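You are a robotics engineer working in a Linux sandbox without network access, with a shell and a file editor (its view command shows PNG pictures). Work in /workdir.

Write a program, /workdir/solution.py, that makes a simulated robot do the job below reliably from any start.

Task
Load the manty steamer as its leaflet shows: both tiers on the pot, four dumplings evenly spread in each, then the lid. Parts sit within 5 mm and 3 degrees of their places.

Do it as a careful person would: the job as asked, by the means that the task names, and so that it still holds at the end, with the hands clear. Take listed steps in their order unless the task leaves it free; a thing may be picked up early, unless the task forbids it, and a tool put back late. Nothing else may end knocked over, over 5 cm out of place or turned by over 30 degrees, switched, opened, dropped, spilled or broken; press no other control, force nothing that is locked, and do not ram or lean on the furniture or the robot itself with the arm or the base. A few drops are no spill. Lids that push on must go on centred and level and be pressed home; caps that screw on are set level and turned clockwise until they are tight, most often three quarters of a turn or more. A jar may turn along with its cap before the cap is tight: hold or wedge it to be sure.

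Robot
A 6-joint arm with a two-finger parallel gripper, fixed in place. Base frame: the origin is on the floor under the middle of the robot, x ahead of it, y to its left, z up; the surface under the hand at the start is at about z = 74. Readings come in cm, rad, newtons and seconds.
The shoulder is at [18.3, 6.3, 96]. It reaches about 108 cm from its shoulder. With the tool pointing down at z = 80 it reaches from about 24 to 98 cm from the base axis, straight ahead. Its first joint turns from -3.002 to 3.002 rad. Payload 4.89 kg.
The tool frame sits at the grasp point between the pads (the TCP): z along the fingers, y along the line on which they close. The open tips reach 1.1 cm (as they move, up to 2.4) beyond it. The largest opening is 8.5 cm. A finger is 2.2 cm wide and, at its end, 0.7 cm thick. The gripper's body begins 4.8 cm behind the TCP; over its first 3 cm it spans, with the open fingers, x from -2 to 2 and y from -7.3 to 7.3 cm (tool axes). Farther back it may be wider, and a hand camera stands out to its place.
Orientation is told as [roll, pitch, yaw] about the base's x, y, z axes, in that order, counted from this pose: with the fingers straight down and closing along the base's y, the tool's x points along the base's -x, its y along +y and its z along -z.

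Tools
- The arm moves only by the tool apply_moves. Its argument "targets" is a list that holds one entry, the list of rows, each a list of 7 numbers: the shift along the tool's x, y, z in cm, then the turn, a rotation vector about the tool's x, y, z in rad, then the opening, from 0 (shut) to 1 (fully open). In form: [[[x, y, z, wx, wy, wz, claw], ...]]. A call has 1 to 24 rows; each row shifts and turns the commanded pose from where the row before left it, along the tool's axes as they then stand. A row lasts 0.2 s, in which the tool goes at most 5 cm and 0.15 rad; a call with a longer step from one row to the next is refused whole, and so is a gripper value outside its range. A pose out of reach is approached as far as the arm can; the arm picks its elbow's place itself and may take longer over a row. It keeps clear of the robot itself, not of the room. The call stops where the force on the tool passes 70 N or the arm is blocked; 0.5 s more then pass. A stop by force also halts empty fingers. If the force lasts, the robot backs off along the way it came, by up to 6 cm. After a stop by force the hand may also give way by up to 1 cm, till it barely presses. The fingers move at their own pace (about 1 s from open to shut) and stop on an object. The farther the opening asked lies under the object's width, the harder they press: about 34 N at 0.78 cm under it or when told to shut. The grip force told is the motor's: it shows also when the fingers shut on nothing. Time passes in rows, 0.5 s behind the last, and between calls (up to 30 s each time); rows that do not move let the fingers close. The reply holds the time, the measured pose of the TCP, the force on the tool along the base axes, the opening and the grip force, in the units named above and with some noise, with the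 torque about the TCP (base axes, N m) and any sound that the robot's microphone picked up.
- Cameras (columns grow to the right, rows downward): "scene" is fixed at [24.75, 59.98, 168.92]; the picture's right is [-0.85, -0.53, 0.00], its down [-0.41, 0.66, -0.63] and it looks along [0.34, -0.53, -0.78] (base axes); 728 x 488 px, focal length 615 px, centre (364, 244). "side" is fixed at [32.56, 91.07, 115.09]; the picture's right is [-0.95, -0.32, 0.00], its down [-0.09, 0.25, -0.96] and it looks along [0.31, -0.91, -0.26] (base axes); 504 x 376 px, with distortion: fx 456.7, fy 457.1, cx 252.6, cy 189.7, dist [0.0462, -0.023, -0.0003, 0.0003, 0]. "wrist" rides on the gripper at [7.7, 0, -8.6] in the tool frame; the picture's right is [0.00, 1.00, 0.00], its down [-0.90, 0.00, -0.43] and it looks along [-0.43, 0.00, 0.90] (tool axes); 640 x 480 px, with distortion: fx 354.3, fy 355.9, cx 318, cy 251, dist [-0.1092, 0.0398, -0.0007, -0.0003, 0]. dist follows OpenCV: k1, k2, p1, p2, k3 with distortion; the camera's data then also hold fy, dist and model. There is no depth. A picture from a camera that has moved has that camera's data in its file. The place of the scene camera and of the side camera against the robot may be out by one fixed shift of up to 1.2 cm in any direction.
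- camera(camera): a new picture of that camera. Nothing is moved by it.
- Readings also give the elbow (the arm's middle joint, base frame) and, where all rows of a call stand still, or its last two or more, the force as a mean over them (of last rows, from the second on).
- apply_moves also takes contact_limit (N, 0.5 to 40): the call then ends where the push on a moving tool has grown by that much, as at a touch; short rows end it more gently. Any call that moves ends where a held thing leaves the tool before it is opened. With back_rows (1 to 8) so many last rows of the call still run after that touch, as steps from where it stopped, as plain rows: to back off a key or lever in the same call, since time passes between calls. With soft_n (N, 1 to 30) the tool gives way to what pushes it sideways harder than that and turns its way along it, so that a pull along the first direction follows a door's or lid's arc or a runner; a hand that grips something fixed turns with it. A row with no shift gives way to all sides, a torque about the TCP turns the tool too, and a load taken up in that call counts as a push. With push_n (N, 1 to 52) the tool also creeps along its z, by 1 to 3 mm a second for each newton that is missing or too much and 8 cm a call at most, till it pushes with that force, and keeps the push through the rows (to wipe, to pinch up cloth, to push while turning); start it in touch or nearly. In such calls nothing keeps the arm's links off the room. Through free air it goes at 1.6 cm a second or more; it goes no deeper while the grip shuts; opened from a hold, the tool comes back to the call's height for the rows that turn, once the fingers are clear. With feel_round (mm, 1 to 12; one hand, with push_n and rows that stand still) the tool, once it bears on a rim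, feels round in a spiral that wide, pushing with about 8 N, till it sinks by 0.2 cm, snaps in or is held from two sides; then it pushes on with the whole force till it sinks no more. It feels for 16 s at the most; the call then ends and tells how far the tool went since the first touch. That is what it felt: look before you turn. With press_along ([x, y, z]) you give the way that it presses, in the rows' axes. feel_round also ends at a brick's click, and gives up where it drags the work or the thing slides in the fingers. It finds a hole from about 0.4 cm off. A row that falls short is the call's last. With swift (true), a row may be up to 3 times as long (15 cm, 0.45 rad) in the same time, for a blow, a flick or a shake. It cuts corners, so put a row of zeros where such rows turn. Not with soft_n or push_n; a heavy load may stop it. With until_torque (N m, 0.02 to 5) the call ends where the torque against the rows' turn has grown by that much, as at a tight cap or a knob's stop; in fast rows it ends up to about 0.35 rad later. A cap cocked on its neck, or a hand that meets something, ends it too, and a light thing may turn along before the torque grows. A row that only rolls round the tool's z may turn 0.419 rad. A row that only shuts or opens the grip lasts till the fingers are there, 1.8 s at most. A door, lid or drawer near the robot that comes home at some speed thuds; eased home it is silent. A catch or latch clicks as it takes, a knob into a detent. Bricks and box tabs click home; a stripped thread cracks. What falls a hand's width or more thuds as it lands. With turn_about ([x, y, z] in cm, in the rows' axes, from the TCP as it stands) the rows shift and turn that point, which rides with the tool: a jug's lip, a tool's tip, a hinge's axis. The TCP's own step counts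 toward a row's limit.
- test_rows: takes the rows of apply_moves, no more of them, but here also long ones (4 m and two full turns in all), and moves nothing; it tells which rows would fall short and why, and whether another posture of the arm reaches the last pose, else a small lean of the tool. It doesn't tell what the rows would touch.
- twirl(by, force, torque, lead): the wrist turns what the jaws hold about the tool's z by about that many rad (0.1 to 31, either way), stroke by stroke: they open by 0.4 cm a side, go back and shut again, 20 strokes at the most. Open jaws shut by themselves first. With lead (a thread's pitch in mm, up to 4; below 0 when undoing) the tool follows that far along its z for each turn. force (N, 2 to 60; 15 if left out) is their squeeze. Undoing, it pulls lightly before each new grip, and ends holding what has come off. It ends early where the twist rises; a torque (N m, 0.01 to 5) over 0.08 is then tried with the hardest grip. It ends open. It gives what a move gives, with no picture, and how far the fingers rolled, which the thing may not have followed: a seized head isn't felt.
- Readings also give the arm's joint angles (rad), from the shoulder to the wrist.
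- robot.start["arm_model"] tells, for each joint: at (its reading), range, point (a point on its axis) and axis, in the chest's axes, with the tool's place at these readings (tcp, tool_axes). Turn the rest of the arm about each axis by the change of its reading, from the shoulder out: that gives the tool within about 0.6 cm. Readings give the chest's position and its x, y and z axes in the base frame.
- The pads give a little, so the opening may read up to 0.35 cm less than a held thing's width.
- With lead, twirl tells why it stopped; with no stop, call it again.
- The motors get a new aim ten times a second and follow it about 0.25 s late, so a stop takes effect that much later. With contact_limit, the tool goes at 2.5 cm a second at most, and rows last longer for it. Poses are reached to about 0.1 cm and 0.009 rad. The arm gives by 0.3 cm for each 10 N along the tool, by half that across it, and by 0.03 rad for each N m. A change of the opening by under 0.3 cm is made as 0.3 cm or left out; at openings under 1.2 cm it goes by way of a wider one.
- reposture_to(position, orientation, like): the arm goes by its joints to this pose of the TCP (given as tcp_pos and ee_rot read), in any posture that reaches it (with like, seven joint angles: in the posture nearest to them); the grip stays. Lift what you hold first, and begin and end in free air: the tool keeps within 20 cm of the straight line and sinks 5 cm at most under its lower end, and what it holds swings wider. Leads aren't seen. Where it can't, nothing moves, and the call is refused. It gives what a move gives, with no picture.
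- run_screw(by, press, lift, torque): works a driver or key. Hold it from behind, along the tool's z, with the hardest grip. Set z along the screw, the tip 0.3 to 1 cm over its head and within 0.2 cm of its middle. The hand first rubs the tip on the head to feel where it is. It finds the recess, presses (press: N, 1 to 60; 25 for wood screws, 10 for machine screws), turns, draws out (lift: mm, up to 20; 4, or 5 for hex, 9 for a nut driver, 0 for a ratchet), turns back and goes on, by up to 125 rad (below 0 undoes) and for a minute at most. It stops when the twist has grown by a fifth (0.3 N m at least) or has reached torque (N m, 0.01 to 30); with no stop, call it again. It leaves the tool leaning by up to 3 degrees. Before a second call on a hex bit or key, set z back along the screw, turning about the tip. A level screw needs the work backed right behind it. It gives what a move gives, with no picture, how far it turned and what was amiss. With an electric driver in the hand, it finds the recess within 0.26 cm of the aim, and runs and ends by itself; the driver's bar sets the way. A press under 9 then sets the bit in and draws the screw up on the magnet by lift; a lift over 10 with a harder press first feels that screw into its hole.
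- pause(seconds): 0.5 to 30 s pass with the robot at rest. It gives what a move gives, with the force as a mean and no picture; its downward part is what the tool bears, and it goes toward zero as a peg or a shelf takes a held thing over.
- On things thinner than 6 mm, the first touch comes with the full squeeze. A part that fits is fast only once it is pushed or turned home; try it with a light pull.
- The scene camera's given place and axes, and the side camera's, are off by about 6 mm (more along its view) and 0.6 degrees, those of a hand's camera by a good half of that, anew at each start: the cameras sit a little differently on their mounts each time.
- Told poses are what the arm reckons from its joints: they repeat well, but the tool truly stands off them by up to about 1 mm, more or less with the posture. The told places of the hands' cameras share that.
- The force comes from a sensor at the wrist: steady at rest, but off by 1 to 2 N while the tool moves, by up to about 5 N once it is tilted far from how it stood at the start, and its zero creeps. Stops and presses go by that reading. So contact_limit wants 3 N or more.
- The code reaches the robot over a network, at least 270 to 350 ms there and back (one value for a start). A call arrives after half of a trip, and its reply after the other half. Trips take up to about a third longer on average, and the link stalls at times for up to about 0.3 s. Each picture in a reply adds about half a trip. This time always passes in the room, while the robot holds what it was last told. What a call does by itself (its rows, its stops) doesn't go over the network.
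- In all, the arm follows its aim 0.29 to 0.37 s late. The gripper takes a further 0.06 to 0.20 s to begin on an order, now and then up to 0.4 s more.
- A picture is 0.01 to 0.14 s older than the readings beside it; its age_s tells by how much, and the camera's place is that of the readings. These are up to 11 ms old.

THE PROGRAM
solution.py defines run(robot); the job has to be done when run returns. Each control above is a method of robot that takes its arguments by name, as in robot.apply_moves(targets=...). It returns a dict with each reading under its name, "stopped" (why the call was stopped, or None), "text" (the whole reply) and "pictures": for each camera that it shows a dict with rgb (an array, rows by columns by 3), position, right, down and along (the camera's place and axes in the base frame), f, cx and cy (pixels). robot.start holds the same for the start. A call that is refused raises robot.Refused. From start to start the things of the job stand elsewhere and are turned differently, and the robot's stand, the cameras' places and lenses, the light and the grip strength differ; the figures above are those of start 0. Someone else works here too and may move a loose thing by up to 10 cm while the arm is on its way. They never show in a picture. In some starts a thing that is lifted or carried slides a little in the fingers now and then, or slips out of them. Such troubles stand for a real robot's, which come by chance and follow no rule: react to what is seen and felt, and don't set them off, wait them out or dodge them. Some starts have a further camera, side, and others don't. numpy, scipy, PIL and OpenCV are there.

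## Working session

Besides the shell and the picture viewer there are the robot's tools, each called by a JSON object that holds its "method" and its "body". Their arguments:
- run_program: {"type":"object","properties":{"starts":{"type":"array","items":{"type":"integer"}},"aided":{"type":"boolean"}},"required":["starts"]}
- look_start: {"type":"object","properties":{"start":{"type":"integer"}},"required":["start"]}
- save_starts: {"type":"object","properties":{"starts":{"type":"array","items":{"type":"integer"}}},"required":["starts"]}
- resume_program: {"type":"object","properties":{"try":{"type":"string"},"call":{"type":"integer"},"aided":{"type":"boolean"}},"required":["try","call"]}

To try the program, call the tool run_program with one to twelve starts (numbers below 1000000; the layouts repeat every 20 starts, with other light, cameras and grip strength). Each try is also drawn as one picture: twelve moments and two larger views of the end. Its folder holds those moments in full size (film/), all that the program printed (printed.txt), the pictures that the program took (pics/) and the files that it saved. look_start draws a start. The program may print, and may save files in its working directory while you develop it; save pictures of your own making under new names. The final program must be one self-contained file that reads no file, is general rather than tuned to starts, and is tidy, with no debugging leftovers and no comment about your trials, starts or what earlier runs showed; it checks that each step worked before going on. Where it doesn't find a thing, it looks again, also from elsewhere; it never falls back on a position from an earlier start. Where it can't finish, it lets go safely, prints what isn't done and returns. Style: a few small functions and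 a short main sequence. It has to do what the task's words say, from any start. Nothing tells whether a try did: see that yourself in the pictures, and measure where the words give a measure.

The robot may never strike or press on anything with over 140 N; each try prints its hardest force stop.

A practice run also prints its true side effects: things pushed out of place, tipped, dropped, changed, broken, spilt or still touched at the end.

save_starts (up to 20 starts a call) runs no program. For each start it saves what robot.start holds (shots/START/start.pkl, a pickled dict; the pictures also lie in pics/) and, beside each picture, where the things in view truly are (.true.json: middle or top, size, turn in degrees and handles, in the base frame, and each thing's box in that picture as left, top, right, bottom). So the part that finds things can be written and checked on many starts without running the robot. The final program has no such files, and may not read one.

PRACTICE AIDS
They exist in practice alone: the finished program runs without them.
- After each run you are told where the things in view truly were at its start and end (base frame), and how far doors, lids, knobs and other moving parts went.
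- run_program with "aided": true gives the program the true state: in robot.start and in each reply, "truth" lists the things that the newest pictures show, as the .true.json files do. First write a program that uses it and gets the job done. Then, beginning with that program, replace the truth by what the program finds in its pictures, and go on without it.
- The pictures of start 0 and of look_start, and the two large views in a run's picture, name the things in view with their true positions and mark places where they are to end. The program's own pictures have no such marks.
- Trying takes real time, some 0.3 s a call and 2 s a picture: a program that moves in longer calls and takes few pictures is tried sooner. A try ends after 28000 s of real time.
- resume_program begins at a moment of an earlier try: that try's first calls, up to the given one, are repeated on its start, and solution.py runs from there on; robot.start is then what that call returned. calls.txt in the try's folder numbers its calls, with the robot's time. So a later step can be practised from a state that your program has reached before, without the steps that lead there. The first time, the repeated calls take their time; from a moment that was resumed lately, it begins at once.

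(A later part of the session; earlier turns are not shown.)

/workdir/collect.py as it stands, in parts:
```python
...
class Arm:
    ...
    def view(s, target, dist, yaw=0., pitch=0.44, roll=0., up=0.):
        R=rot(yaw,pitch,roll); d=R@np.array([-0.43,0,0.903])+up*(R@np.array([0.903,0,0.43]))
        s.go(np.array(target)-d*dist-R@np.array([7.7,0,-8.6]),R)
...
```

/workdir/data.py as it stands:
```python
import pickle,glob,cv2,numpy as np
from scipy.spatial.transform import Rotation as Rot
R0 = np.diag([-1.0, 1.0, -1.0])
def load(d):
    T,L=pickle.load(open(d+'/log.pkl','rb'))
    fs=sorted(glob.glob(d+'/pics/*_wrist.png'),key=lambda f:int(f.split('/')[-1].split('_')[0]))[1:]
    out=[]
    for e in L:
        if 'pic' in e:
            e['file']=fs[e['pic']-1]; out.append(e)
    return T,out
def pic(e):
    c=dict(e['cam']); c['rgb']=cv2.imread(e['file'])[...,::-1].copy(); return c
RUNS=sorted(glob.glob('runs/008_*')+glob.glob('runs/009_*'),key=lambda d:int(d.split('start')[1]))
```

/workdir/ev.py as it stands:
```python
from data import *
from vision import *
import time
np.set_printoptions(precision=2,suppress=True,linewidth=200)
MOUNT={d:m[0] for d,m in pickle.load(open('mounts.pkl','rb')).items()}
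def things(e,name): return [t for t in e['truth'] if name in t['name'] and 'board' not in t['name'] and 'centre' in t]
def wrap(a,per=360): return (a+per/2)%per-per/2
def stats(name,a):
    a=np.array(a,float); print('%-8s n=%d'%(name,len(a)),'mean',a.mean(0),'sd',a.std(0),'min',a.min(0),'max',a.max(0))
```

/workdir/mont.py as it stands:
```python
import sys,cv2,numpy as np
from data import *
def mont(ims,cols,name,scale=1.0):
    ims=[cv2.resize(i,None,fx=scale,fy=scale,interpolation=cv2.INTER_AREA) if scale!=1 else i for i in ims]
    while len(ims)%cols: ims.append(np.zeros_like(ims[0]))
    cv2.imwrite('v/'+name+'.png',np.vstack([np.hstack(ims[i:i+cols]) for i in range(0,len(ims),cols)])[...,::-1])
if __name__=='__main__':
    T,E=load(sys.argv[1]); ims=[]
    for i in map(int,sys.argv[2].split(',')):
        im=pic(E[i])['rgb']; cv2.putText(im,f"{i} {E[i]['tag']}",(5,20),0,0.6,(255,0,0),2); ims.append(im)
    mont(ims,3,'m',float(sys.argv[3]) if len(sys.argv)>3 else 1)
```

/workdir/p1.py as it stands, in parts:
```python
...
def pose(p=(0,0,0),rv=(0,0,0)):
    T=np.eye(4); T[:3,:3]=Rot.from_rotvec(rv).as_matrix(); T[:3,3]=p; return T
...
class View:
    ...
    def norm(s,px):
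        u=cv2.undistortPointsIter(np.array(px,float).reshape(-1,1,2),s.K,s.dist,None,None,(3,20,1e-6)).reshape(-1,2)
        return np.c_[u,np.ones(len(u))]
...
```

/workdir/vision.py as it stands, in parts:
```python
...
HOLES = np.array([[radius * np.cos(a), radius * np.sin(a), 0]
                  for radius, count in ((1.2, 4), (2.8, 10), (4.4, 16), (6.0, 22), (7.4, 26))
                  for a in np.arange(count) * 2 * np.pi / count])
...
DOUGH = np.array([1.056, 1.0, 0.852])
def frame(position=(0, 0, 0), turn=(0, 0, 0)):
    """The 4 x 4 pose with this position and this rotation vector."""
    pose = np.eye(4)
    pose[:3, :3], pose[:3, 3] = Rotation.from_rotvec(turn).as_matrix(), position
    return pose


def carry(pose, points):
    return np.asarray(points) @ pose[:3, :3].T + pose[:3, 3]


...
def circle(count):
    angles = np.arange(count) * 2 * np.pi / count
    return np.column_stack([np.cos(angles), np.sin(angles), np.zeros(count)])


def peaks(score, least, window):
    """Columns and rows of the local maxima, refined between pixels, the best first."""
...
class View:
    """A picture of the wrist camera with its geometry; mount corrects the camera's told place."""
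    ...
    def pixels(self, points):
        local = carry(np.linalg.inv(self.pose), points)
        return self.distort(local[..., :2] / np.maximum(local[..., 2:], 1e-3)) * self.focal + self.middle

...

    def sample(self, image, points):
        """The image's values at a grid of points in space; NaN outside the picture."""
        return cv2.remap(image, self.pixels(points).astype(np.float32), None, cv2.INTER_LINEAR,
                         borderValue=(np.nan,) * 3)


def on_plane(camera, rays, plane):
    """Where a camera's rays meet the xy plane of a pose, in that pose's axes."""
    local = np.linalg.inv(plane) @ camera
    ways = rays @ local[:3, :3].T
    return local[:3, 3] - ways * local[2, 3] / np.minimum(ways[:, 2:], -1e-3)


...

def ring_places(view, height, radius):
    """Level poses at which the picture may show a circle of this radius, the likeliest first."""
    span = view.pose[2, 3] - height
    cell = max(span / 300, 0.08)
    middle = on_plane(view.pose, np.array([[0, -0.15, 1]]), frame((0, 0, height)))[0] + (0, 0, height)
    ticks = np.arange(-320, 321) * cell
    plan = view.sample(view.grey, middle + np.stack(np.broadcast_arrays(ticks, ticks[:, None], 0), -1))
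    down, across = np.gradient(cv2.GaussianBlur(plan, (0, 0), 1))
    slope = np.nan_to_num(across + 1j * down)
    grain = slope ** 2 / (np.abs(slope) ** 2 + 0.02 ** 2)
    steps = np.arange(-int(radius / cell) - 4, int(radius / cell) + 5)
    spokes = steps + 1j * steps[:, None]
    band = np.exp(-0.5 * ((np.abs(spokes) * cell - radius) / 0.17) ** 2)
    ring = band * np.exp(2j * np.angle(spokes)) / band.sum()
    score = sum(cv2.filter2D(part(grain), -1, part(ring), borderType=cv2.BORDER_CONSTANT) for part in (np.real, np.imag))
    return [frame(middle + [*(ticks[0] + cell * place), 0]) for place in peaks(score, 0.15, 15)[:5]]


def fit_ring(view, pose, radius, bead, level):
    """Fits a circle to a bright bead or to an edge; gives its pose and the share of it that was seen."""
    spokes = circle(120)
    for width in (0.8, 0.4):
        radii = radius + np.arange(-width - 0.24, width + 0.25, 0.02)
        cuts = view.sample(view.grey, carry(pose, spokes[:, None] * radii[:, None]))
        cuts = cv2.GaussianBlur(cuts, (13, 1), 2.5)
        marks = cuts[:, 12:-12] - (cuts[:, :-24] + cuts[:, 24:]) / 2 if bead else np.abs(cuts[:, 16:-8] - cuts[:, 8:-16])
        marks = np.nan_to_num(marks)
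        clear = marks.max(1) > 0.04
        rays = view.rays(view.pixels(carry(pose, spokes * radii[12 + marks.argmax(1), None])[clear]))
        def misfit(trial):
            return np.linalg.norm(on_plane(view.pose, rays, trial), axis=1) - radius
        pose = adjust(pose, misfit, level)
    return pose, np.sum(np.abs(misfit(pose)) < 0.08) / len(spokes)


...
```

```bash
cd /workdir; python - <<'EOF'
from ev import *
from mont import mont
d='runs/009_start14'; T,E=load(d); ims=[]
for i,e in enumerate(E):
    for t in things(e,'frozen'):
        if t['tilt']>100:
            v=View(pic(e),MOUNT[d]); p=v.pixels(t['centre']); print(i,e['tag'],t['centre'],t['tilt'],t['yaw'],p,v.pose[:3,3])
            r=int(4*355/np.linalg.norm(v.pose[:3,3]-t['centre'])); ims.append(cv2.resize(cv2.getRectSubPix(pic(e)['rgb'],(2*r,2*r),tuple(p)),(240,240),interpolation=cv2.INTER_CUBIC))
ims=ims[:12]
while len(ims)<12: ims.append(np.zeros_like(ims[0]))
top=np.vstack([np.hstack(ims[:6]),np.hstack(ims[6:])])
f=[cv2.imread(d+'/film/'+n)[...,::-1] for n in('03_63s.png','11_375s.png')]; print(f[0].shape)
f=np.hstack([cv2.resize(x,(720,int(720*x.shape[0]/x.shape[1]))) for x in f])
cv2.imwrite('v/m.png',np.vstack([top,f])[...,::-1])
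EOF
```

```text
bash:  2800 Segmentation fault         python - <<'EOF'
from ev import *
from mont import mont
d='runs/009_start14'; T,E=load(d); ims=[]
for i,e in enumerate(E):
    for t in things(e,'frozen'):
        if t['tilt']>100:
            v=View(pic(e),MOUNT[d]); p=v.pixels(t['centre']); print(i,e['tag'],t['centre'],t['tilt'],t['yaw'],p,v.pose[:3,3])
            r=int(4*355/np.linalg.norm(v.pose[:3,3]-t['centre'])); ims.append(cv2.resize(cv2.getRectSubPix(pic(e)['rgb'],(2*r,2*r),tuple(p)),(240,240),interpolation=cv2.INTER_CUBIC))
ims=ims[:12]
while len(ims)<12: ims.append(np.zeros_like(ims[0]))
top=np.vstack([np.hstack(ims[:6]),np.hstack(ims[6:])])
f=[cv2.imread(d+'/film/'+n)[...,::-1] for n in('03_63s.png','11_375s.png')]; print(f[0].shape)
f=np.hstack([cv2.resize(x,(720,int(720*x.shape[0]/x.shape[1]))) for x in f])
cv2.imwrite('v/m.png',np.vstack([top,f])[...,::-1])
EOF
```

View /workdir/v/m.png

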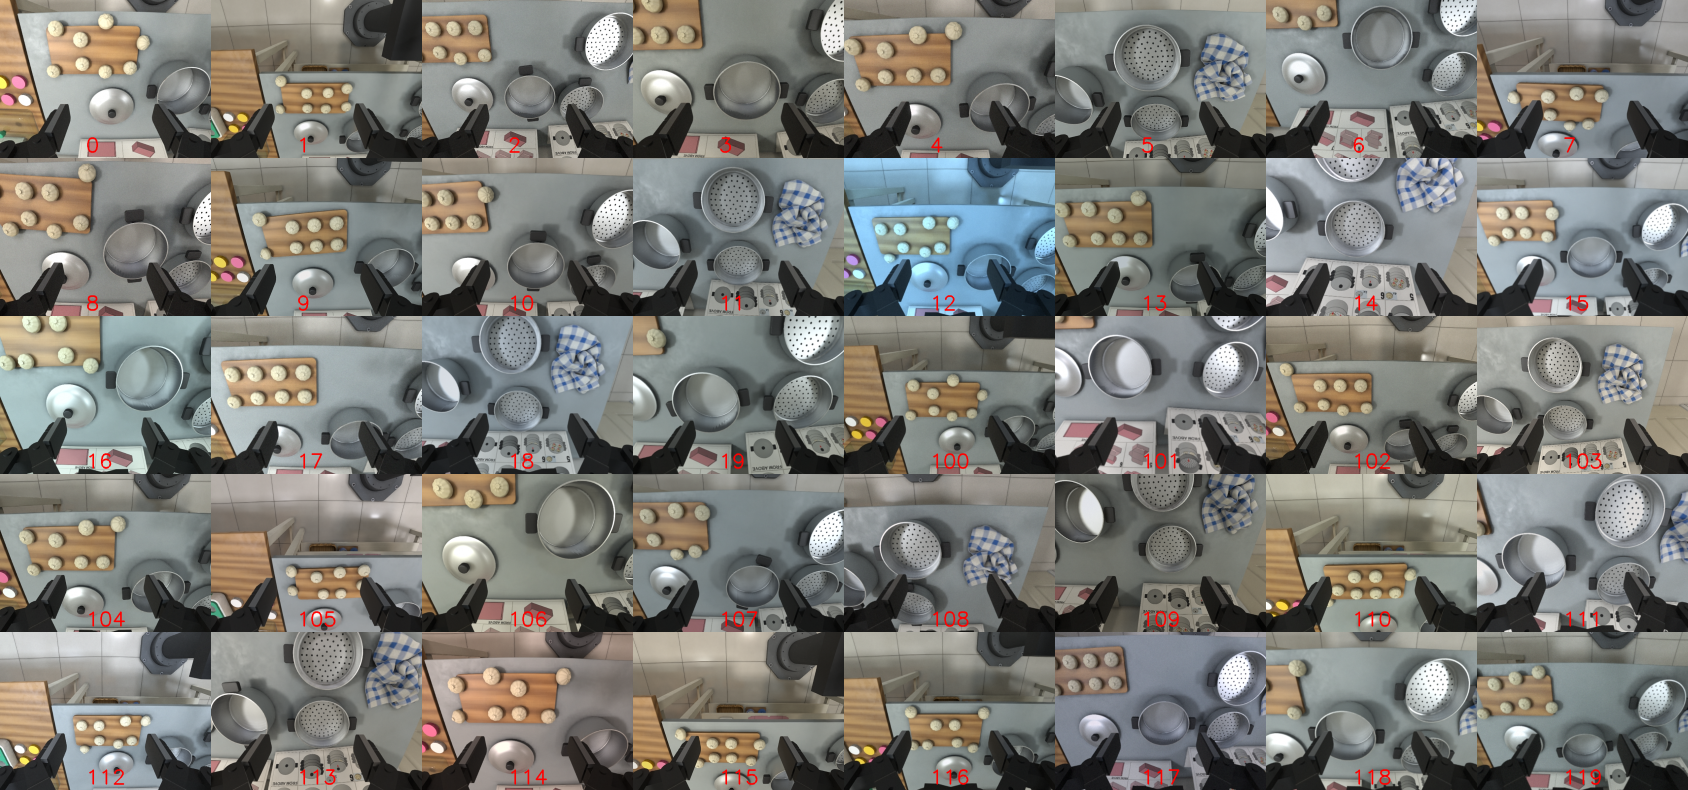

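```bash
cd /workdir; cat >> ev.py <<'EOF'
def crop(v,c,half=4,size=240):
    p=v.pixels(c); s=size/2/(half*355/np.linalg.norm(v.pose[:3,3]-c))
    M=np.array([[s,0,size/2-s*p[0]],[0,s,size/2-s*p[1]]])
    return cv2.warpAffine(v.rgb.astype(np.uint8),M,(size,size),flags=cv2.INTER_CUBIC),M
EOF
cat > t.py <<'EOF'
from ev import *
d='runs/009_start14'; T,E=load(d); ims=[]
for i,e in enumerate(E):
    for t in things(e,'frozen'):
        if t['tilt']>100:
            v=View(pic(e),MOUNT[d]); p=v.pixels(t['centre'])
            if 0<p[0]<640 and 0<p[1]<300: print(i,e['tag'],t['centre'],t['tilt'],t['yaw'],p,v.pose[:3,3]); ims.append(crop(v,t['centre'])[0])
ims=ims[:12]
while len(ims)<12: ims.append(np.zeros_like(ims[0]))
top=np.vstack([np.hstack(ims[:6]),np.hstack(ims[6:])])
f=[cv2.imread(d+'/film/'+n)[...,::-1] for n in('03_63s.png','11_375s.png')]
f=np.hstack([cv2.resize(x,(720,int(720*x.shape[0]/x.shape[1]))) for x in f])
cv2.imwrite('v/m.png',np.vstack([top,f])[...,::-1].copy())
EOF
python t.py
```

```text
28 lost [44.6, -61.1, 75.6] 140 150.0 [146.99 139.23] [ 38.18 -38.79 122.52]
37 dtop [44.6, -61.1, 75.6] 140 150.0 [  0.02 298.87] [ 24.86 -26.89 105.37]
40 dtop [44.6, -61.1, 75.6] 140 150.0 [106.76 268.37] [ 28.29 -39.86 105.36]
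47 dtop [44.6, -61.1, 75.6] 140 150.0 [286.33 282.24] [ 27.01 -57.91 105.31]
```

View /workdir/v/m.png

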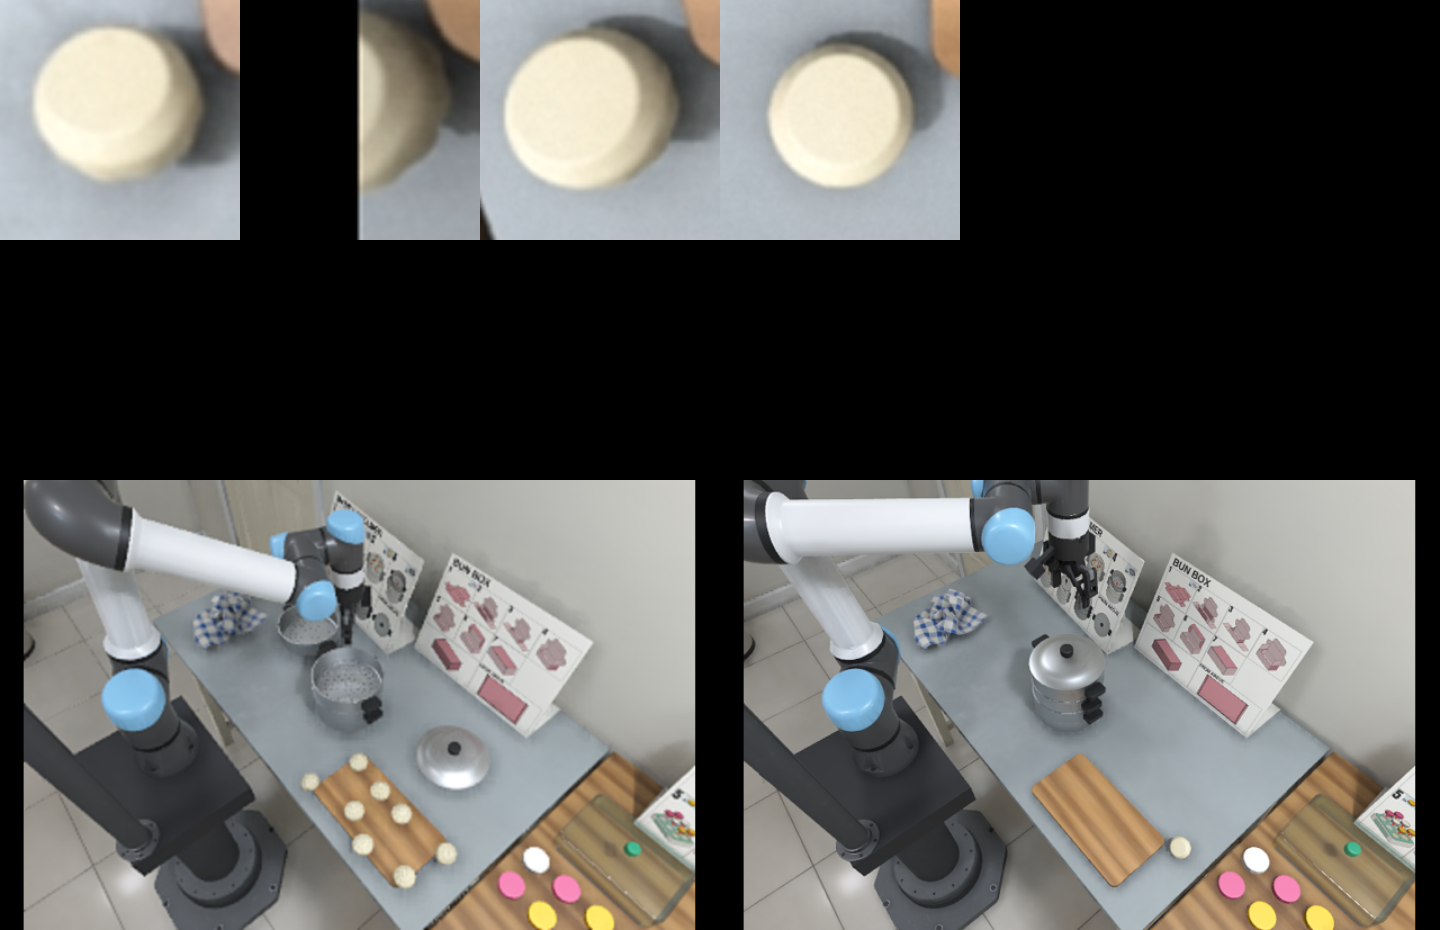

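```bash
cd /workdir; cat >> vision.py <<'EOF'


def dough_mask(view, white):
    """Where the picture has the colour of dough, allowing for overexposed channels."""
    rgb = cv2.GaussianBlur(view.rgb, (0, 0), 1) + 4
    dough = white * DOUGH
    wanted = np.minimum(dough * (rgb / dough).max(2, keepdims=True), 259)
    mask = (np.log(wanted / rgb).max(2) < 0.1) & (rgb.min(2) < 254) & (rgb.max(2) > 40)
    return cv2.morphologyEx(mask.astype(np.uint8), cv2.MORPH_CLOSE, np.ones((3, 3)))


def tangent_planes(view, mask, pixel, radius):
    """Outward normals of planes through the camera that touch the blob at this pixel."""
    spokes = circle(48)
    steps = np.arange(0, 1.5 * radius, 0.5)
    inside = cv2.remap(mask, (pixel + spokes[:, None, :2] * steps[:, None]).astype(np.float32), None, cv2.INTER_LINEAR, borderValue=1)
    free = ~inside.all(1)
    rays = view.rays(pixel + spokes[:, :2] * (steps[inside.argmin(1), None] - 0.25))[free] @ view.pose[:3, :3].T
    middle = view.pose[:3, :3] @ view.rays(pixel)[0]
    middle /= np.linalg.norm(middle)
    offsets = rays / (rays @ middle)[:, None] - middle
    ways = offsets / np.linalg.norm(offsets, axis=1, keepdims=True)
    normals = ways - (ways @ offsets.T).max(1, keepdims=True, initial=0) * middle
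    return normals / np.linalg.norm(normals, axis=1, keepdims=True)
EOF
cat >> ev.py <<'EOF'
def white_of(d,E):
    x=pickle.load(open('mounts.pkl','rb'))[d][1]; v=View(pic(E[8]),MOUNT[d])
    c=np.nanmedian(v.sample(v.rgb,carry(frame(x[:3]),HOLES[None]*0.9)),(0,1))+4
    return c/c[1]
EOF
cat > e3.py <<'EOF'
from ev import *
from mont import mont
rows=[]; ims=[]; masks=[]
for d in RUNS:
    T,E=load(d); w=white_of(d,E)
    for i,e in enumerate(E):
        if e['tag'] not in('dtop','dpre','stack','survey','dover'): continue
        v=View(pic(e),MOUNT[d]); m=dough_mask(v,w); dt=cv2.distanceTransform(m,cv2.DIST_L2,5)
        if d in(RUNS[1],RUNS[10]) and i in (0,2,15,17,28,50): masks.append(np.where(m[...,None]>0,v.rgb*0.5+[127,0,0],v.rgb).astype(np.uint8))
        if e['tag'] in('survey','dover'): continue
        for t in things(e,'frozen'):
            c=np.array(t['centre']); p=v.pixels(c); dist=np.linalg.norm(v.pose[:3,3]-c); r=2.3*355/dist
            if t['tilt']>1 or not(r*1.5<p[0]<640-r*1.5 and r*1.5<p[1]<280-r) or dist>36 or dt[int(p[1]),int(p[0])]<0.6*r: continue
            n=tangent_planes(v,m,p,r*1.15)
            rows+=[(k[2],k@(v.pose[:3,3]-c),e['tag']=='stack') for k in n]
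mont(masks,4,'m',0.65)
rows=np.array(rows)
for a in np.arange(-0.9,0.95,0.1):
    k=np.abs(rows[:,0]-a)<0.05
    if k.sum()>5: print('%.1f'%a,k.sum(),np.percentile(rows[k&(rows[:,2]==0),1],[5,25,50,75,95]),np.percentile(rows[k&(rows[:,2]==1),1],[5,50,95]) if (k&(rows[:,2]==1)).any() else '')
EOF
python e3.py
```

```text
-0.6 17 [1.94 2.04 2.61 2.68 2.77] 
-0.5 184 [2.   2.19 2.38 2.56 2.77] 
-0.4 423 [2.09 2.25 2.42 2.57 2.77] 
-0.3 1180 [2.14 2.31 2.44 2.55 2.75] [1.49 2.52 2.65]
-0.2 2366 [2.18 2.32 2.41 2.5  2.64] [1.85 2.49 2.66]
-0.1 2722 [2.21 2.28 2.35 2.43 2.58] [1.99 2.4  2.6 ]
-0.0 4301 [2.18 2.26 2.31 2.37 2.5 ] [2.19 2.36 2.66]
0.1 3564 [2.09 2.18 2.24 2.3  2.42] [2.16 2.31 2.92]
0.2 4350 [2.04 2.13 2.18 2.23 2.33] [2.08 2.25 3.29]
0.3 2105 [1.95 2.04 2.1  2.17 2.27] [1.97 2.1  3.38]
0.4 2319 [1.83 1.93 2.   2.07 2.18] [1.88 2.02 3.65]
0.5 793 [1.71 1.82 1.89 1.96 2.05] 
0.6 355 [1.6  1.68 1.75 1.82 1.9 ] 
0.7 25 [1.46 1.55 1.6  1.67 1.76] 
```

View /workdir/v/m.png

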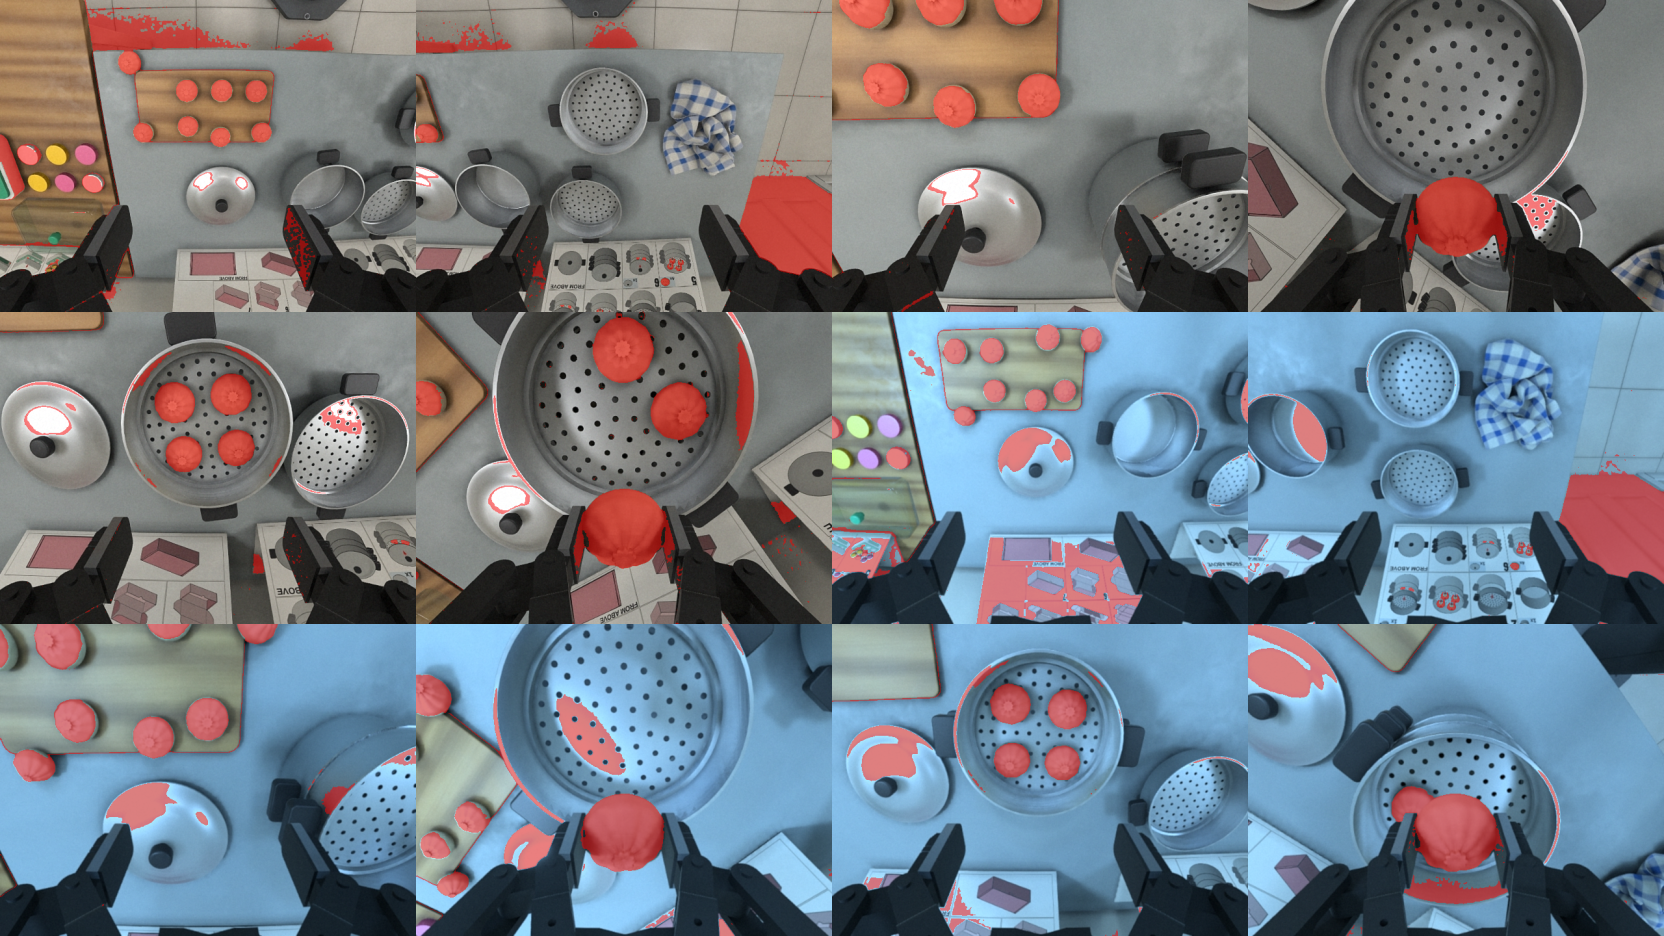

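```bash
cd /workdir; python - <<'EOF'
s=open('vision.py').read()
s=s[:s.index('def tangent_planes')]
s+='''def facing(point, eye):
    """The pose at a point whose z axis aims at the eye."""
    return frame(point, Rotation.align_vectors([eye - point], [(0, 0, 1)])[0].as_rotvec())


def outline(view, centre):
    """The edge of a dumpling near this point: for each ray that grazes it, directions square to that ray."""
    eye, spokes, radii = view.pose[:3, 3], circle(48), np.arange(1.2, 3.2, 0.03)
    cut = facing(centre, eye)
    hue = view.sample(np.log((view.rgb[..., 0] + 15) / (view.rgb[..., 2] + 15)), carry(cut, spokes[:, None] * radii[:, None]))
    hue = cv2.GaussianBlur(hue, (15, 1), 2.5)
    steps = np.nan_to_num(np.abs(hue[:, 8:] - hue[:, :-8]))
    rays = (carry(cut, spokes * radii[4 + steps.argmax(1), None]) - eye)[steps.max(1) > 0.04]
    rays /= np.linalg.norm(rays, axis=1, keepdims=True)
    ways = np.cross(rays[:, None], spokes @ cut[:3, :3].T)
    return eye, ways / np.linalg.norm(ways, axis=2, keepdims=True)
'''
open('vision.py','w').write(s)
EOF
cat > e3.py <<'EOF'
from ev import *
from mont import mont
obs=[]
for d in RUNS:
    T,E=load(d)
    for i,e in enumerate(E):
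        if e['tag'] not in('dtop','dpre','stack'): continue
        v=View(pic(e),MOUNT[d])
        for t in things(e,'frozen'):
            c=np.array(t['centre']); p=v.pixels(c); dist=np.linalg.norm(v.pose[:3,3]-c); r=2.3*355/dist
            if t['tilt']>1 or not(r*1.5<p[0]<640-r*1.5 and r*1.5<p[1]<280-r) or dist>36 or c[2]>80 and v.pose[2,3]-c[2]>32: continue
            eye,U=outline(v,c)
            if len(U)>30: obs.append((eye,U,c,e['tag'],d,i))
print(len(obs))
ts=np.linspace(-1,1,11); h=np.array([1.7,2.44,2.5,2.47,2.41,2.3,2.17,2.0,1.8,1.7,1.7])
def gaps(eye,U,c,h):
    g=U@(eye-c)-np.interp(U[...,2],ts,h); j=g.argmax(1); return g.max(1),U[np.arange(len(U)),j,2]
for it in range(3):
    G=[];Tt=[];off=[]
    for eye,U,c,tag,d,i in obs:
        x=least_squares(lambda x:gaps(eye,U,c+[*x,0],h)[0],[0,0],loss='cauchy',f_scale=0.06).x
        g,t=gaps(eye,U,c+[*x,0],h); G+=list(g); Tt+=list(t); off.append([*x,np.mean(np.abs(g)<0.15),np.median(g)])
    G,Tt=np.array(G),np.array(Tt)
    for k,a in enumerate(ts):
        m=np.abs(Tt-a)<0.1
        if m.sum()>30:
            h[k]+=np.median(G[m])
            if it==2: print('%.1f'%a,m.sum(),np.percentile(G[m],[5,25,50,75,95]))
    print(h)
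off=np.array(off)
for tag in('dtop','dpre','stack'): stats(tag,off[[o[3]==tag for o in obs]])
print([(o[4][-7:],o[5],o[2],x) for o,x in zip(obs,off) if np.abs(x[:2]).max()>0.3 or x[2]<0.6][:20])
EOF
python e3.py
```

```text
541
[1.7  2.44 2.5  2.5  2.44 2.32 2.2  2.04 1.84 1.7  1.7 ]
[1.7  2.44 2.48 2.51 2.44 2.32 2.2  2.05 1.84 1.7  1.7 ]
-0.6 53 [-0.17 -0.04 -0.01 -0.    0.05]
-0.4 720 [-0.05 -0.01 -0.    0.01  0.05]
-0.2 4361 [-0.06 -0.02 -0.    0.02  0.1 ]
0.0 7950 [-0.05 -0.02 -0.    0.02  0.28]
0.2 7167 [-0.06 -0.03  0.    0.03  0.47]
0.4 4141 [-0.07 -0.03  0.    0.03  0.66]
0.6 974 [-0.08 -0.03  0.    0.03  0.84]
[1.7  2.44 2.47 2.51 2.44 2.32 2.2  2.05 1.84 1.7  1.7 ]
dtop     n=196 mean [-0.01  0.08  0.95  0.  ] sd [0.09 0.09 0.07 0.01] min [-0.36 -0.19  0.62 -0.02] max [0.22 0.32 1.   0.05]
dpre     n=87 mean [-0.02  0.06  0.93 -0.01] sd [0.11 0.1  0.08 0.01] min [-0.3  -0.16  0.71 -0.04] max [0.14 0.27 1.   0.01]
stack    n=258 mean [0.14 0.03 0.86 0.03] sd [0.38 0.18 0.21 0.08] min [-0.21 -1.03  0.15 -0.28] max [1.26 0.52 1.   0.45]
[('_start1', 43, array([ 59. , -27.9,  83.6]), array([ 1.15, -0.23,  0.61,  0.04])), ('_start1', 43, array([ 58.6, -21.3,  83.6]), array([1.1 , 0.38, 0.53, 0.03])), ('_start1', 50, array([ 59. , -27.9,  83.6]), array([ 0.08,  0.02,  0.15, -0.28])), ('_start1', 50, array([ 58.6, -21.3,  83.6]), array([1.12, 0.35, 0.56, 0.03])), ('_start1', 50, array([ 52. , -21.6,  83.6]), array([0.24, 0.17, 0.4 , 0.16])), ('_start1', 50, array([ 52.9, -27.5,  83.6]), array([ 0.62, -0.48,  0.6 ,  0.07])), ('_start2', 43, array([ 73.3, -15.3,  83.6]), array([1.09, 0.42, 0.5 , 0.04])), ('_start2', 43, array([ 66.8, -16.3,  83.6]), array([0.13, 0.22, 0.38, 0.27])), ('_start2', 51, array([ 73.3, -15.3,  83.6]), array([1.13, 0.42, 0.61, 0.03])), ('_start2',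 51, array([ 66.8, -16.3,  83.6]), array([0.23, 0.21, 0.36, 0.2 ])), ('_start2', 51, array([ 74.2, -22. ,  83.6]), array([ 1.26, -0.16,  0.52,  0.07])), ('_start3', 43, array([ 72.9, -12.3,  83.6]), array([0.9 , 0.27, 0.46, 0.11])), ('_start3', 50, array([ 72.9, -12.3,  83.6]), array([0.88, 0.4 , 0.5 , 0.1 ])), ('_start3', 50, array([ 66.3, -12.5,  83.6]), array([0.06, 0.24, 0.35, 0.28])), ('_start3', 50, array([ 66.3, -19.2,  83.6]), array([ 0.02, -0.28,  0.32,  0.36])), ('_start4', 43, array([ 57.3, -32. ,  83.6]), array([ 0.99, -0.52,  0.64,  0.04])), ('_start4', 43, array([ 56.6, -25.4,  83.6]), array([1.06, 0.39, 0.56, 0.04])), ('_start4', 50, array([ 57.3, -32. ,  83.6]), array([ 0.96, -0.53,  0.57,  0.1 ])), ('_start4', 50, array([ 56.6, -25.4,  83.6]), array([1.02, 0.52, 0.54, 0.05])), ('_start4', 50, array([ 50. , -26.1,  83.6]), array([0.37, 0.06, 0.38, 0.28]))]
```

```bash
cd /workdir; cat >> vision.py <<'EOF'


SUPPORT = (1.7, 2.44, 2.49, 2.5, 2.44, 2.32, 2.2, 2.05, 1.84, 1.74, 1.7)


def outline_gaps(outlines, pose):
    """How far the grazing rays pass outside a dumpling in this pose."""
    slopes = np.linspace(-1, 1, len(SUPPORT))
    return np.concatenate([(ways @ (eye - pose[:3, 3]) - np.interp(ways @ pose[:3, 2], slopes, SUPPORT)).max(1)
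                           for eye, ways in outlines])
EOF
cat > e4.py <<'EOF'
from ev import *
from mont import mont
res={}; ims=[]
def knot(v,c):
    eye=v.pose[:3,3]; cut=facing(c,eye); ticks=np.arange(-40,41)*0.06
    grid=np.stack(np.broadcast_arrays(ticks,ticks[:,None],0),-1)
    g=np.nan_to_num(v.sample(v.grey,carry(cut,grid)),nan=5)
    return g,grid,cut
for d in RUNS:
    T,E=load(d)
    for i,e in enumerate(E):
        if e['tag']!='dpre': continue
        V=[View(pic(x),MOUNT[d]) for x in (E[i-1],e)]
        t=min(things(e,'frozen'),key=lambda t:np.linalg.norm(np.array(t['centre'][:2])-e['read']['tcp_pos'][:2])); c=np.array(t['centre'])
        t0=min(things(E[i-1],'frozen'),key=lambda t:np.linalg.norm(np.array(t['centre'])-c))
        if np.linalg.norm(t0['centre']-c)>0.15 or np.linalg.norm(c[:2]-e['read']['tcp_pos'][:2])>1: continue
        O=[outline(v,c) for v in V]
        k='tilt' if t['tilt']>3 else 'flat'
        for name,o in (('top',O[:1]),('pre',O[1:]),('both',O)):
            x=least_squares(lambda x:outline_gaps(o,frame(c+x)),np.zeros(3),loss='cauchy',f_scale=0.05).x
            res.setdefault(k+name,[]).append(x)
        best=min((least_squares(lambda x:outline_gaps(O,frame(c+x[:3],[*x[3:],0])),[0,0,0,*s],loss='cauchy',f_scale=0.05) for s in [(0,0),(.5,0),(-.5,0),(0,.5),(0,-.5)]),key=lambda r:r.cost)
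        res.setdefault(k+'free',[]).append([*best.x[:3],np.degrees(np.linalg.norm(best.x[3:]))-t['tilt']])
        if (k=='tilt' or i==16) and len(ims)<40:
            for v in V:
                g=knot(v,c)[0]; b=cv2.GaussianBlur(g,(0,0),1)-cv2.GaussianBlur(g,(0,0),4)
                im=crop(v,c,2.6,160)[0]; cv2.putText(im,str(t['tilt']),(3,15),0,0.5,(255,0,0),1); ims.append(im)
for k in sorted(res): stats(k,res[k])
mont(ims,10,'m')
EOF
python e4.py
```

```text
flatboth n=82 mean [-0.02  0.04 -0.08] sd [0.06 0.07 0.1 ] min [-0.15 -0.12 -0.26] max [0.1  0.25 0.3 ]
flatfree n=82 mean [-0.06  0.01 -0.1   5.91] sd [0.08 0.07 0.12 6.04] min [-0.32 -0.22 -0.31  0.97] max [ 0.08  0.16  0.3  26.09]
flatpre  n=82 mean [-0.07 -0.01  0.02] sd [0.07 0.06 0.06] min [-0.2  -0.14 -0.1 ] max [0.08 0.16 0.16]
flattop  n=82 mean [-0.02  0.05  0.08] sd [0.06 0.08 0.17] min [-0.17 -0.12 -0.15] max [0.09 0.27 0.66]
tiltboth n=18 mean [ 0.04  0.14 -0.04] sd [0.22 0.29 0.16] min [-0.45 -0.32 -0.39] max [0.41 0.55 0.25]
tiltfree n=18 mean [-0.02  0.05 -0.11 -3.31] sd [0.11 0.1  0.1  3.87] min [ -0.2   -0.14  -0.27 -15.93] max [0.24 0.24 0.07 2.48]
tiltpre  n=18 mean [-0.02  0.09  0.07] sd [0.22 0.22 0.29] min [-0.44 -0.22 -0.56] max [0.34 0.44 0.39]
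tilttop  n=18 mean [ 0.06  0.14 -0.12] sd [0.22 0.29 0.24] min [-0.39 -0.33 -0.71] max [0.45 0.5  0.38]
```

View /workdir/v/m.png

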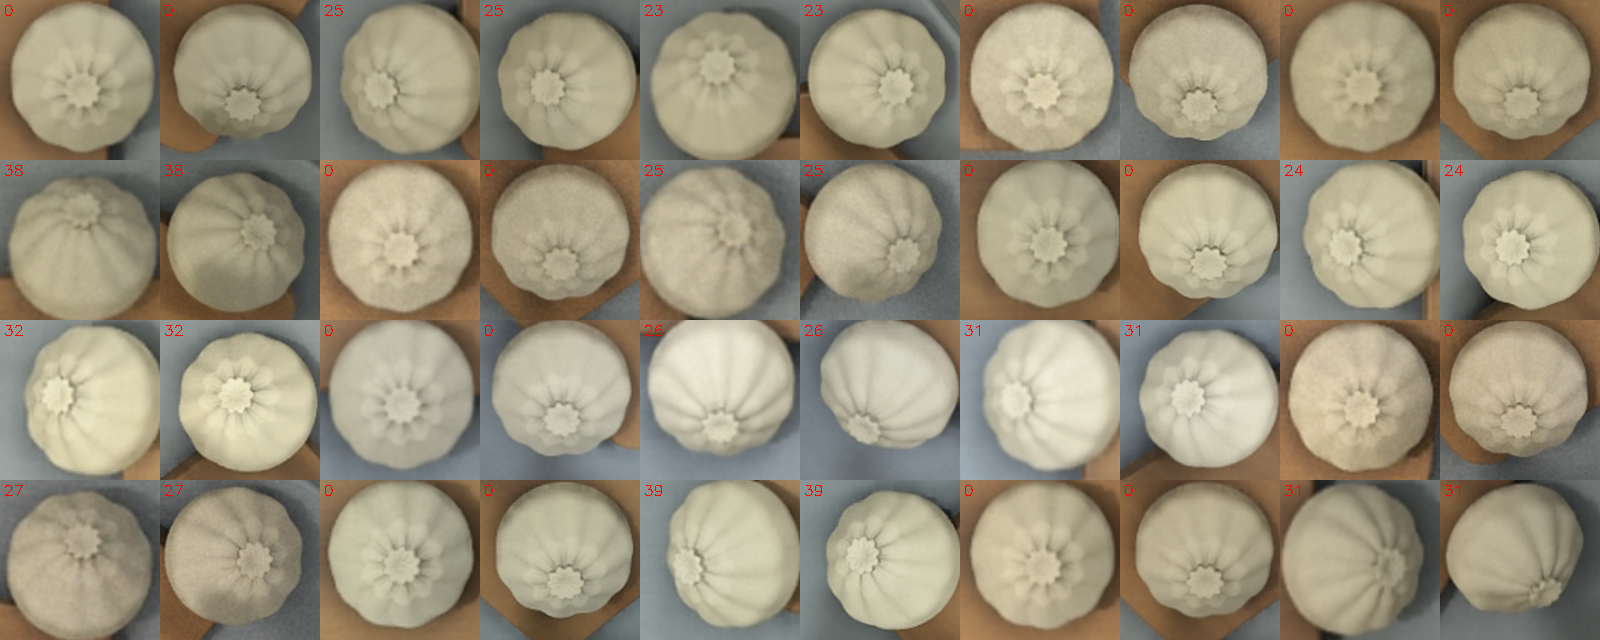

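```bash
cd /workdir; python - <<'EOF'
s=open('vision.py').read()
a=s.index('def ring_places'); b=s.index('def fit_ring')
s=s[:a]+'''def roundness(view, plane, cell, count, radius, width, faint, within=np.inf):
    """A map over a plane: 1 where edges run round the point at this radius, -1 where they run to it."""
    ticks = np.arange(-count, count + 1) * cell
    grid = np.stack(np.broadcast_arrays(ticks, ticks[:, None], 0), -1)
    down, across = np.gradient(cv2.GaussianBlur(view.sample(view.grey, carry(plane, grid)), (0, 0), 1))
    slope = np.nan_to_num(across + 1j * down) * (np.linalg.norm(grid, axis=2) < within)
    grain = slope ** 2 / (np.abs(slope) ** 2 + faint ** 2)
    steps = ticks[np.abs(ticks) < radius + 3 * width]
    spokes = steps + 1j * steps[:, None]
    band = np.exp(-0.5 * ((np.abs(spokes) - radius) / width) ** 2)
    ring = band * np.exp(2j * np.angle(spokes)) / band.sum()
    return sum(cv2.filter2D(part(grain), -1, part(ring), borderType=cv2.BORDER_CONSTANT) for part in (np.real, np.imag))


def ring_places(view, height, radius):
    """Level poses at which the picture may show a circle of this radius, the likeliest first."""
    plane, cell = view.ground(height), max((view.pose[2, 3] - height) / 300, 0.08)
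    score = roundness(view, plane, cell, 320, radius, 0.17, 0.02)
    return [plane @ frame([*((place - 320) * cell), 0]) for place in peaks(score, 0.15, 15)[:5]]


'''+s[b:]
s=s.replace('''    def sample(self''','''    def ground(self, height):
        """The level pose at this height in the middle of what the fingers leave free."""
        return frame(on_plane(self.pose, np.array([[0, -0.15, 1]]), frame((0, 0, height)))[0] + (0, 0, height))

    def sample(self''')
s+='''

def knot(view, centre):
    """The way from the camera to the point where a dumpling's pleats meet, if that shows."""
    cut = facing(centre, view.pose[:3, 3])
    score = -roundness(view, cut, 0.06, 40, 0.95, 0.25, 0.012, within=1.95)
    _, most, _, place = cv2.minMaxLoc(score)
    way = carry(cut, [*((np.array(place) - 40) * 0.06), 0]) - view.pose[:3, 3]
    return way / np.linalg.norm(way), most
'''
open('vision.py','w').write(s)
EOF
cat > e5.py <<'EOF'
from ev import *
from mont import mont
res={}; ims=[]
for d in RUNS:
    T,E=load(d)
    for i,e in enumerate(E):
        if e['tag'] not in('dtop','dpre','stack','lost','survey'): continue
        v=View(pic(e),MOUNT[d]); D=things(e,'frozen'); top=max(t['centre'][2] for t in things(e,'tier') or [{'centre':[0,0,0]}])
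        for t in D:
            c=np.array(t['centre']); p=v.pixels(c); dist=np.linalg.norm(v.pose[:3,3]-c); r=2.3*355/dist
            if not(r*1.1<p[0]<640-r*1.1 and r*1.1<p[1]<300-r*(t['tilt']<90)) or 80<c[2]<top-2 or c[2]>80 and e['tag']!='stack': continue
            w,m=knot(v,c); eye=v.pose[:3,3]; obl=np.degrees(np.arccos((eye-c)[2]/dist))
            if t['tilt']>90: print('overturned',i,dist,m); continue
            if t['tilt']>1: res.setdefault('tilted%d'%(dist>35),[]).append([m]); continue
            k=c+[0,0,1.6]-eye; err=k-(k@w)*w
            res.setdefault('%s %s'%('far' if dist>35 else 'near',int(obl//15)*15),[]).append([*err,np.linalg.norm(err),m])
for k in sorted(res): stats(k,res[k])
EOF
python e5.py
```

```text
overturned 28 52.35426053186847 0.1711830049753189
overturned 40 40.0365173998878 0.16808855533599854
overturned 47 34.67871642504259 0.060853347182273865
far 0    n=43 mean [-0.06 -0.87 -0.03  1.02  0.07] sd [0.51 0.45 0.13 0.46 0.02] min [-1.04 -2.47 -0.3   0.07  0.03] max [0.97 0.03 0.38 2.62 0.11]
far 15   n=91 mean [ 0.17 -0.66  0.17  1.27  0.1 ] sd [0.86 0.75 0.42 0.6  0.02] min [-2.12 -2.36 -0.53  0.75  0.05] max [2.34 1.8  1.2  2.64 0.15]
far 30   n=68 mean [ 0.16 -0.79  0.51  1.64  0.13] sd [0.92 1.04 0.81 0.9  0.02] min [-1.19 -2.36 -0.55  0.6   0.09] max [1.71 0.81 1.91 2.88 0.18]
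far 45   n=2 mean [-0.11 -0.53 -0.08  0.89  0.15] sd [0.66 0.14 0.19 0.02 0.01] min [-0.77 -0.67 -0.27  0.87  0.14] max [ 0.55 -0.38  0.1   0.91  0.16]
near 0   n=177 mean [ 0.67 -0.4  -0.02  1.19  0.12] sd [0.55 0.76 0.09 0.29 0.04] min [-0.9  -1.34 -0.23  0.74  0.04] max [1.63 1.82 0.21 1.85 0.2 ]
near 15  n=275 mean [-0.   -0.4  -0.04  1.05  0.12] sd [0.61 0.71 0.33 0.2  0.03] min [-2.05 -1.19 -0.54  0.72  0.06] max [1.07 2.02 0.71 2.45 0.22]
near 30  n=59 mean [ 0.26 -0.39  0.25  1.2   0.12] sd [0.73 0.74 0.59 0.54 0.02] min [-1.   -2.43 -0.53  0.67  0.08] max [2.03 1.92 1.78 2.9  0.17]
near 45  n=1 mean [-1.04  1.88  1.85  2.84  0.13] sd [0. 0. 0. 0. 0.] min [-1.04  1.88  1.85  2.84  0.13] max [-1.04  1.88  1.85  2.84  0.13]
tilted0  n=61 mean [0.14] sd [0.03] min [0.06] max [0.2]
tilted1  n=34 mean [0.16] sd [0.04] min [0.09] max [0.33]
```

```bash
cd /workdir; cat > e6.py <<'EOF'
from ev import *
from mont import mont
import os
if not os.path.exists('v/crops.pkl'):
  C=[]
  for d in RUNS:
    T,E=load(d)
    for i,e in enumerate(E):
        if e['tag'] not in('dtop','dpre','stack','lost'): continue
        v=View(pic(e),MOUNT[d]); D=things(e,'frozen'); top=max(t['centre'][2] for t in things(e,'tier') or [{'centre':[0,0,0]}])
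        for t in D:
            c=np.array(t['centre']); p=v.pixels(c); dist=np.linalg.norm(v.pose[:3,3]-c); r=2.3*355/dist
            if not(r*1.1<p[0]<640-r*1.1 and r*1.1<p[1]<300-r*(t['tilt']<90)) or 80<c[2]<top-2 or c[2]>80 and e['tag']!='stack': continue
            if dist>33 and t['tilt']<90: continue
            eye=v.pose[:3,3]; o=[outline(v,c)]
            x=least_squares(lambda x:outline_gaps(o,frame(c+[*x,0])),np.zeros(2),loss='cauchy',f_scale=0.05).x; c=c+[*x,0]
            cut=facing(c,eye); ticks=np.arange(-40,41)*0.06; grid=np.stack(np.broadcast_arrays(ticks,ticks[:,None],0),-1)
            k=carry(np.linalg.inv(cut),c+[0,0,1.65]); k=k[:2]*dist/(dist-k[2])
            C.append((v.sample(v.grey,carry(cut,grid)),k,t['tilt'],dist,d))
  pickle.dump(C,open('v/crops.pkl','wb'))
C=pickle.load(open('v/crops.pkl','rb'))
ticks=np.arange(-40,41)*0.06; Z=ticks+1j*ticks[:,None]; G=lambda a,s:cv2.GaussianBlur(a,(0,0),s)
def energy(g,s1=0.8,s2=2.5,s3=7,lim=1.8):
    g=np.nan_to_num(g,nan=5).astype(np.float32); m=(np.abs(Z)<lim).astype(np.float32)
    b=np.clip(G(g,s2)-G(g,s1),0,None)*m
    return np.sqrt(G(b*b,s3))
def ringdark(g,r=0.68,w=0.12,s1=0.8,s2=3,lim=1.9,p=1):
    g=np.nan_to_num(g,nan=5).astype(np.float32); m=(np.abs(Z)<lim).astype(np.float32)
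    b=np.clip(G(g,s2)-G(g,s1),-0.04,0.04)*m
    z=np.abs(Z[20:-20,20:-20]); k=np.exp(-0.5*((z-r)/w)**2); k/=k.sum(); k2=(z<r-0.2)*1.; k2/=k2.sum()
    return cv2.filter2D(b,-1,k-k2*p)
def test(name,f):
    E=[];M=[];O=[]
    for g,k,t,dist,d in C:
        s=f(g); _,m,_,p=cv2.minMaxLoc(s)
        if t>90: O.append(m)
        else:
            M.append(m)
            if t<1: E.append(np.linalg.norm((np.array(p)-40)*0.06-k))
    print(name,'err',np.percentile(E,[50,90,97,100]),'score',np.percentile(M,[0,3,50])*100,'over',np.array(O)*100)
if __name__=='__main__':
    for s3 in(6,9): test('energy%d'%s3,lambda g:energy(g,s3=s3))
    for r in(0.6,0.68,0.76):
        for p in (0.5,1): test('ring%.2f %.1f'%(r,p),lambda g:ringdark(g,r,p=p))
    for s2 in(2,5): test('s2 %d'%s2,lambda g:ringdark(g,s2=s2))
EOF
python e6.py
```

```text
energy6 err [0.56 0.61 0.64 0.69] score [1.73 2.59 4.21] over [0.49 1.25 0.33]
energy9 err [0.48 0.54 0.57 0.62] score [1.37 2.15 3.32] over [0.36 0.94 0.26]
ring0.60 0.5 err [0.06 0.11 0.31 2.44] score [0.96 1.28 2.  ] over [0.74 0.89 0.47]
ring0.60 1.0 err [0.07 0.12 0.17 2.57] score [1.69 2.26 2.97] over [1.77 1.91 1.55]
ring0.68 0.5 err [0.03 0.08 1.18 2.44] score [0.72 1.14 2.15] over [0.64 0.74 0.39]
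ring0.68 1.0 err [0.04 0.08 1.12 2.53] score [1.61 2.05 3.26] over [1.48 1.6  1.29]
ring0.76 0.5 err [0.05 1.27 1.32 1.45] score [0.68 0.82 1.28] over [0.54 0.6  0.29]
ring0.76 1.0 err [0.05 0.21 1.3  2.47] score [1.06 1.47 2.1 ] over [1.22 1.28 1.05]
s2 2 err [0.04 0.07 0.09 2.44] score [0.94 1.35 2.21] over [0.78 1.02 0.8 ]
s2 5 err [0.04 0.09 0.16 2.45] score [2.15 2.68 4.28] over [2.1  2.29 1.79]
```

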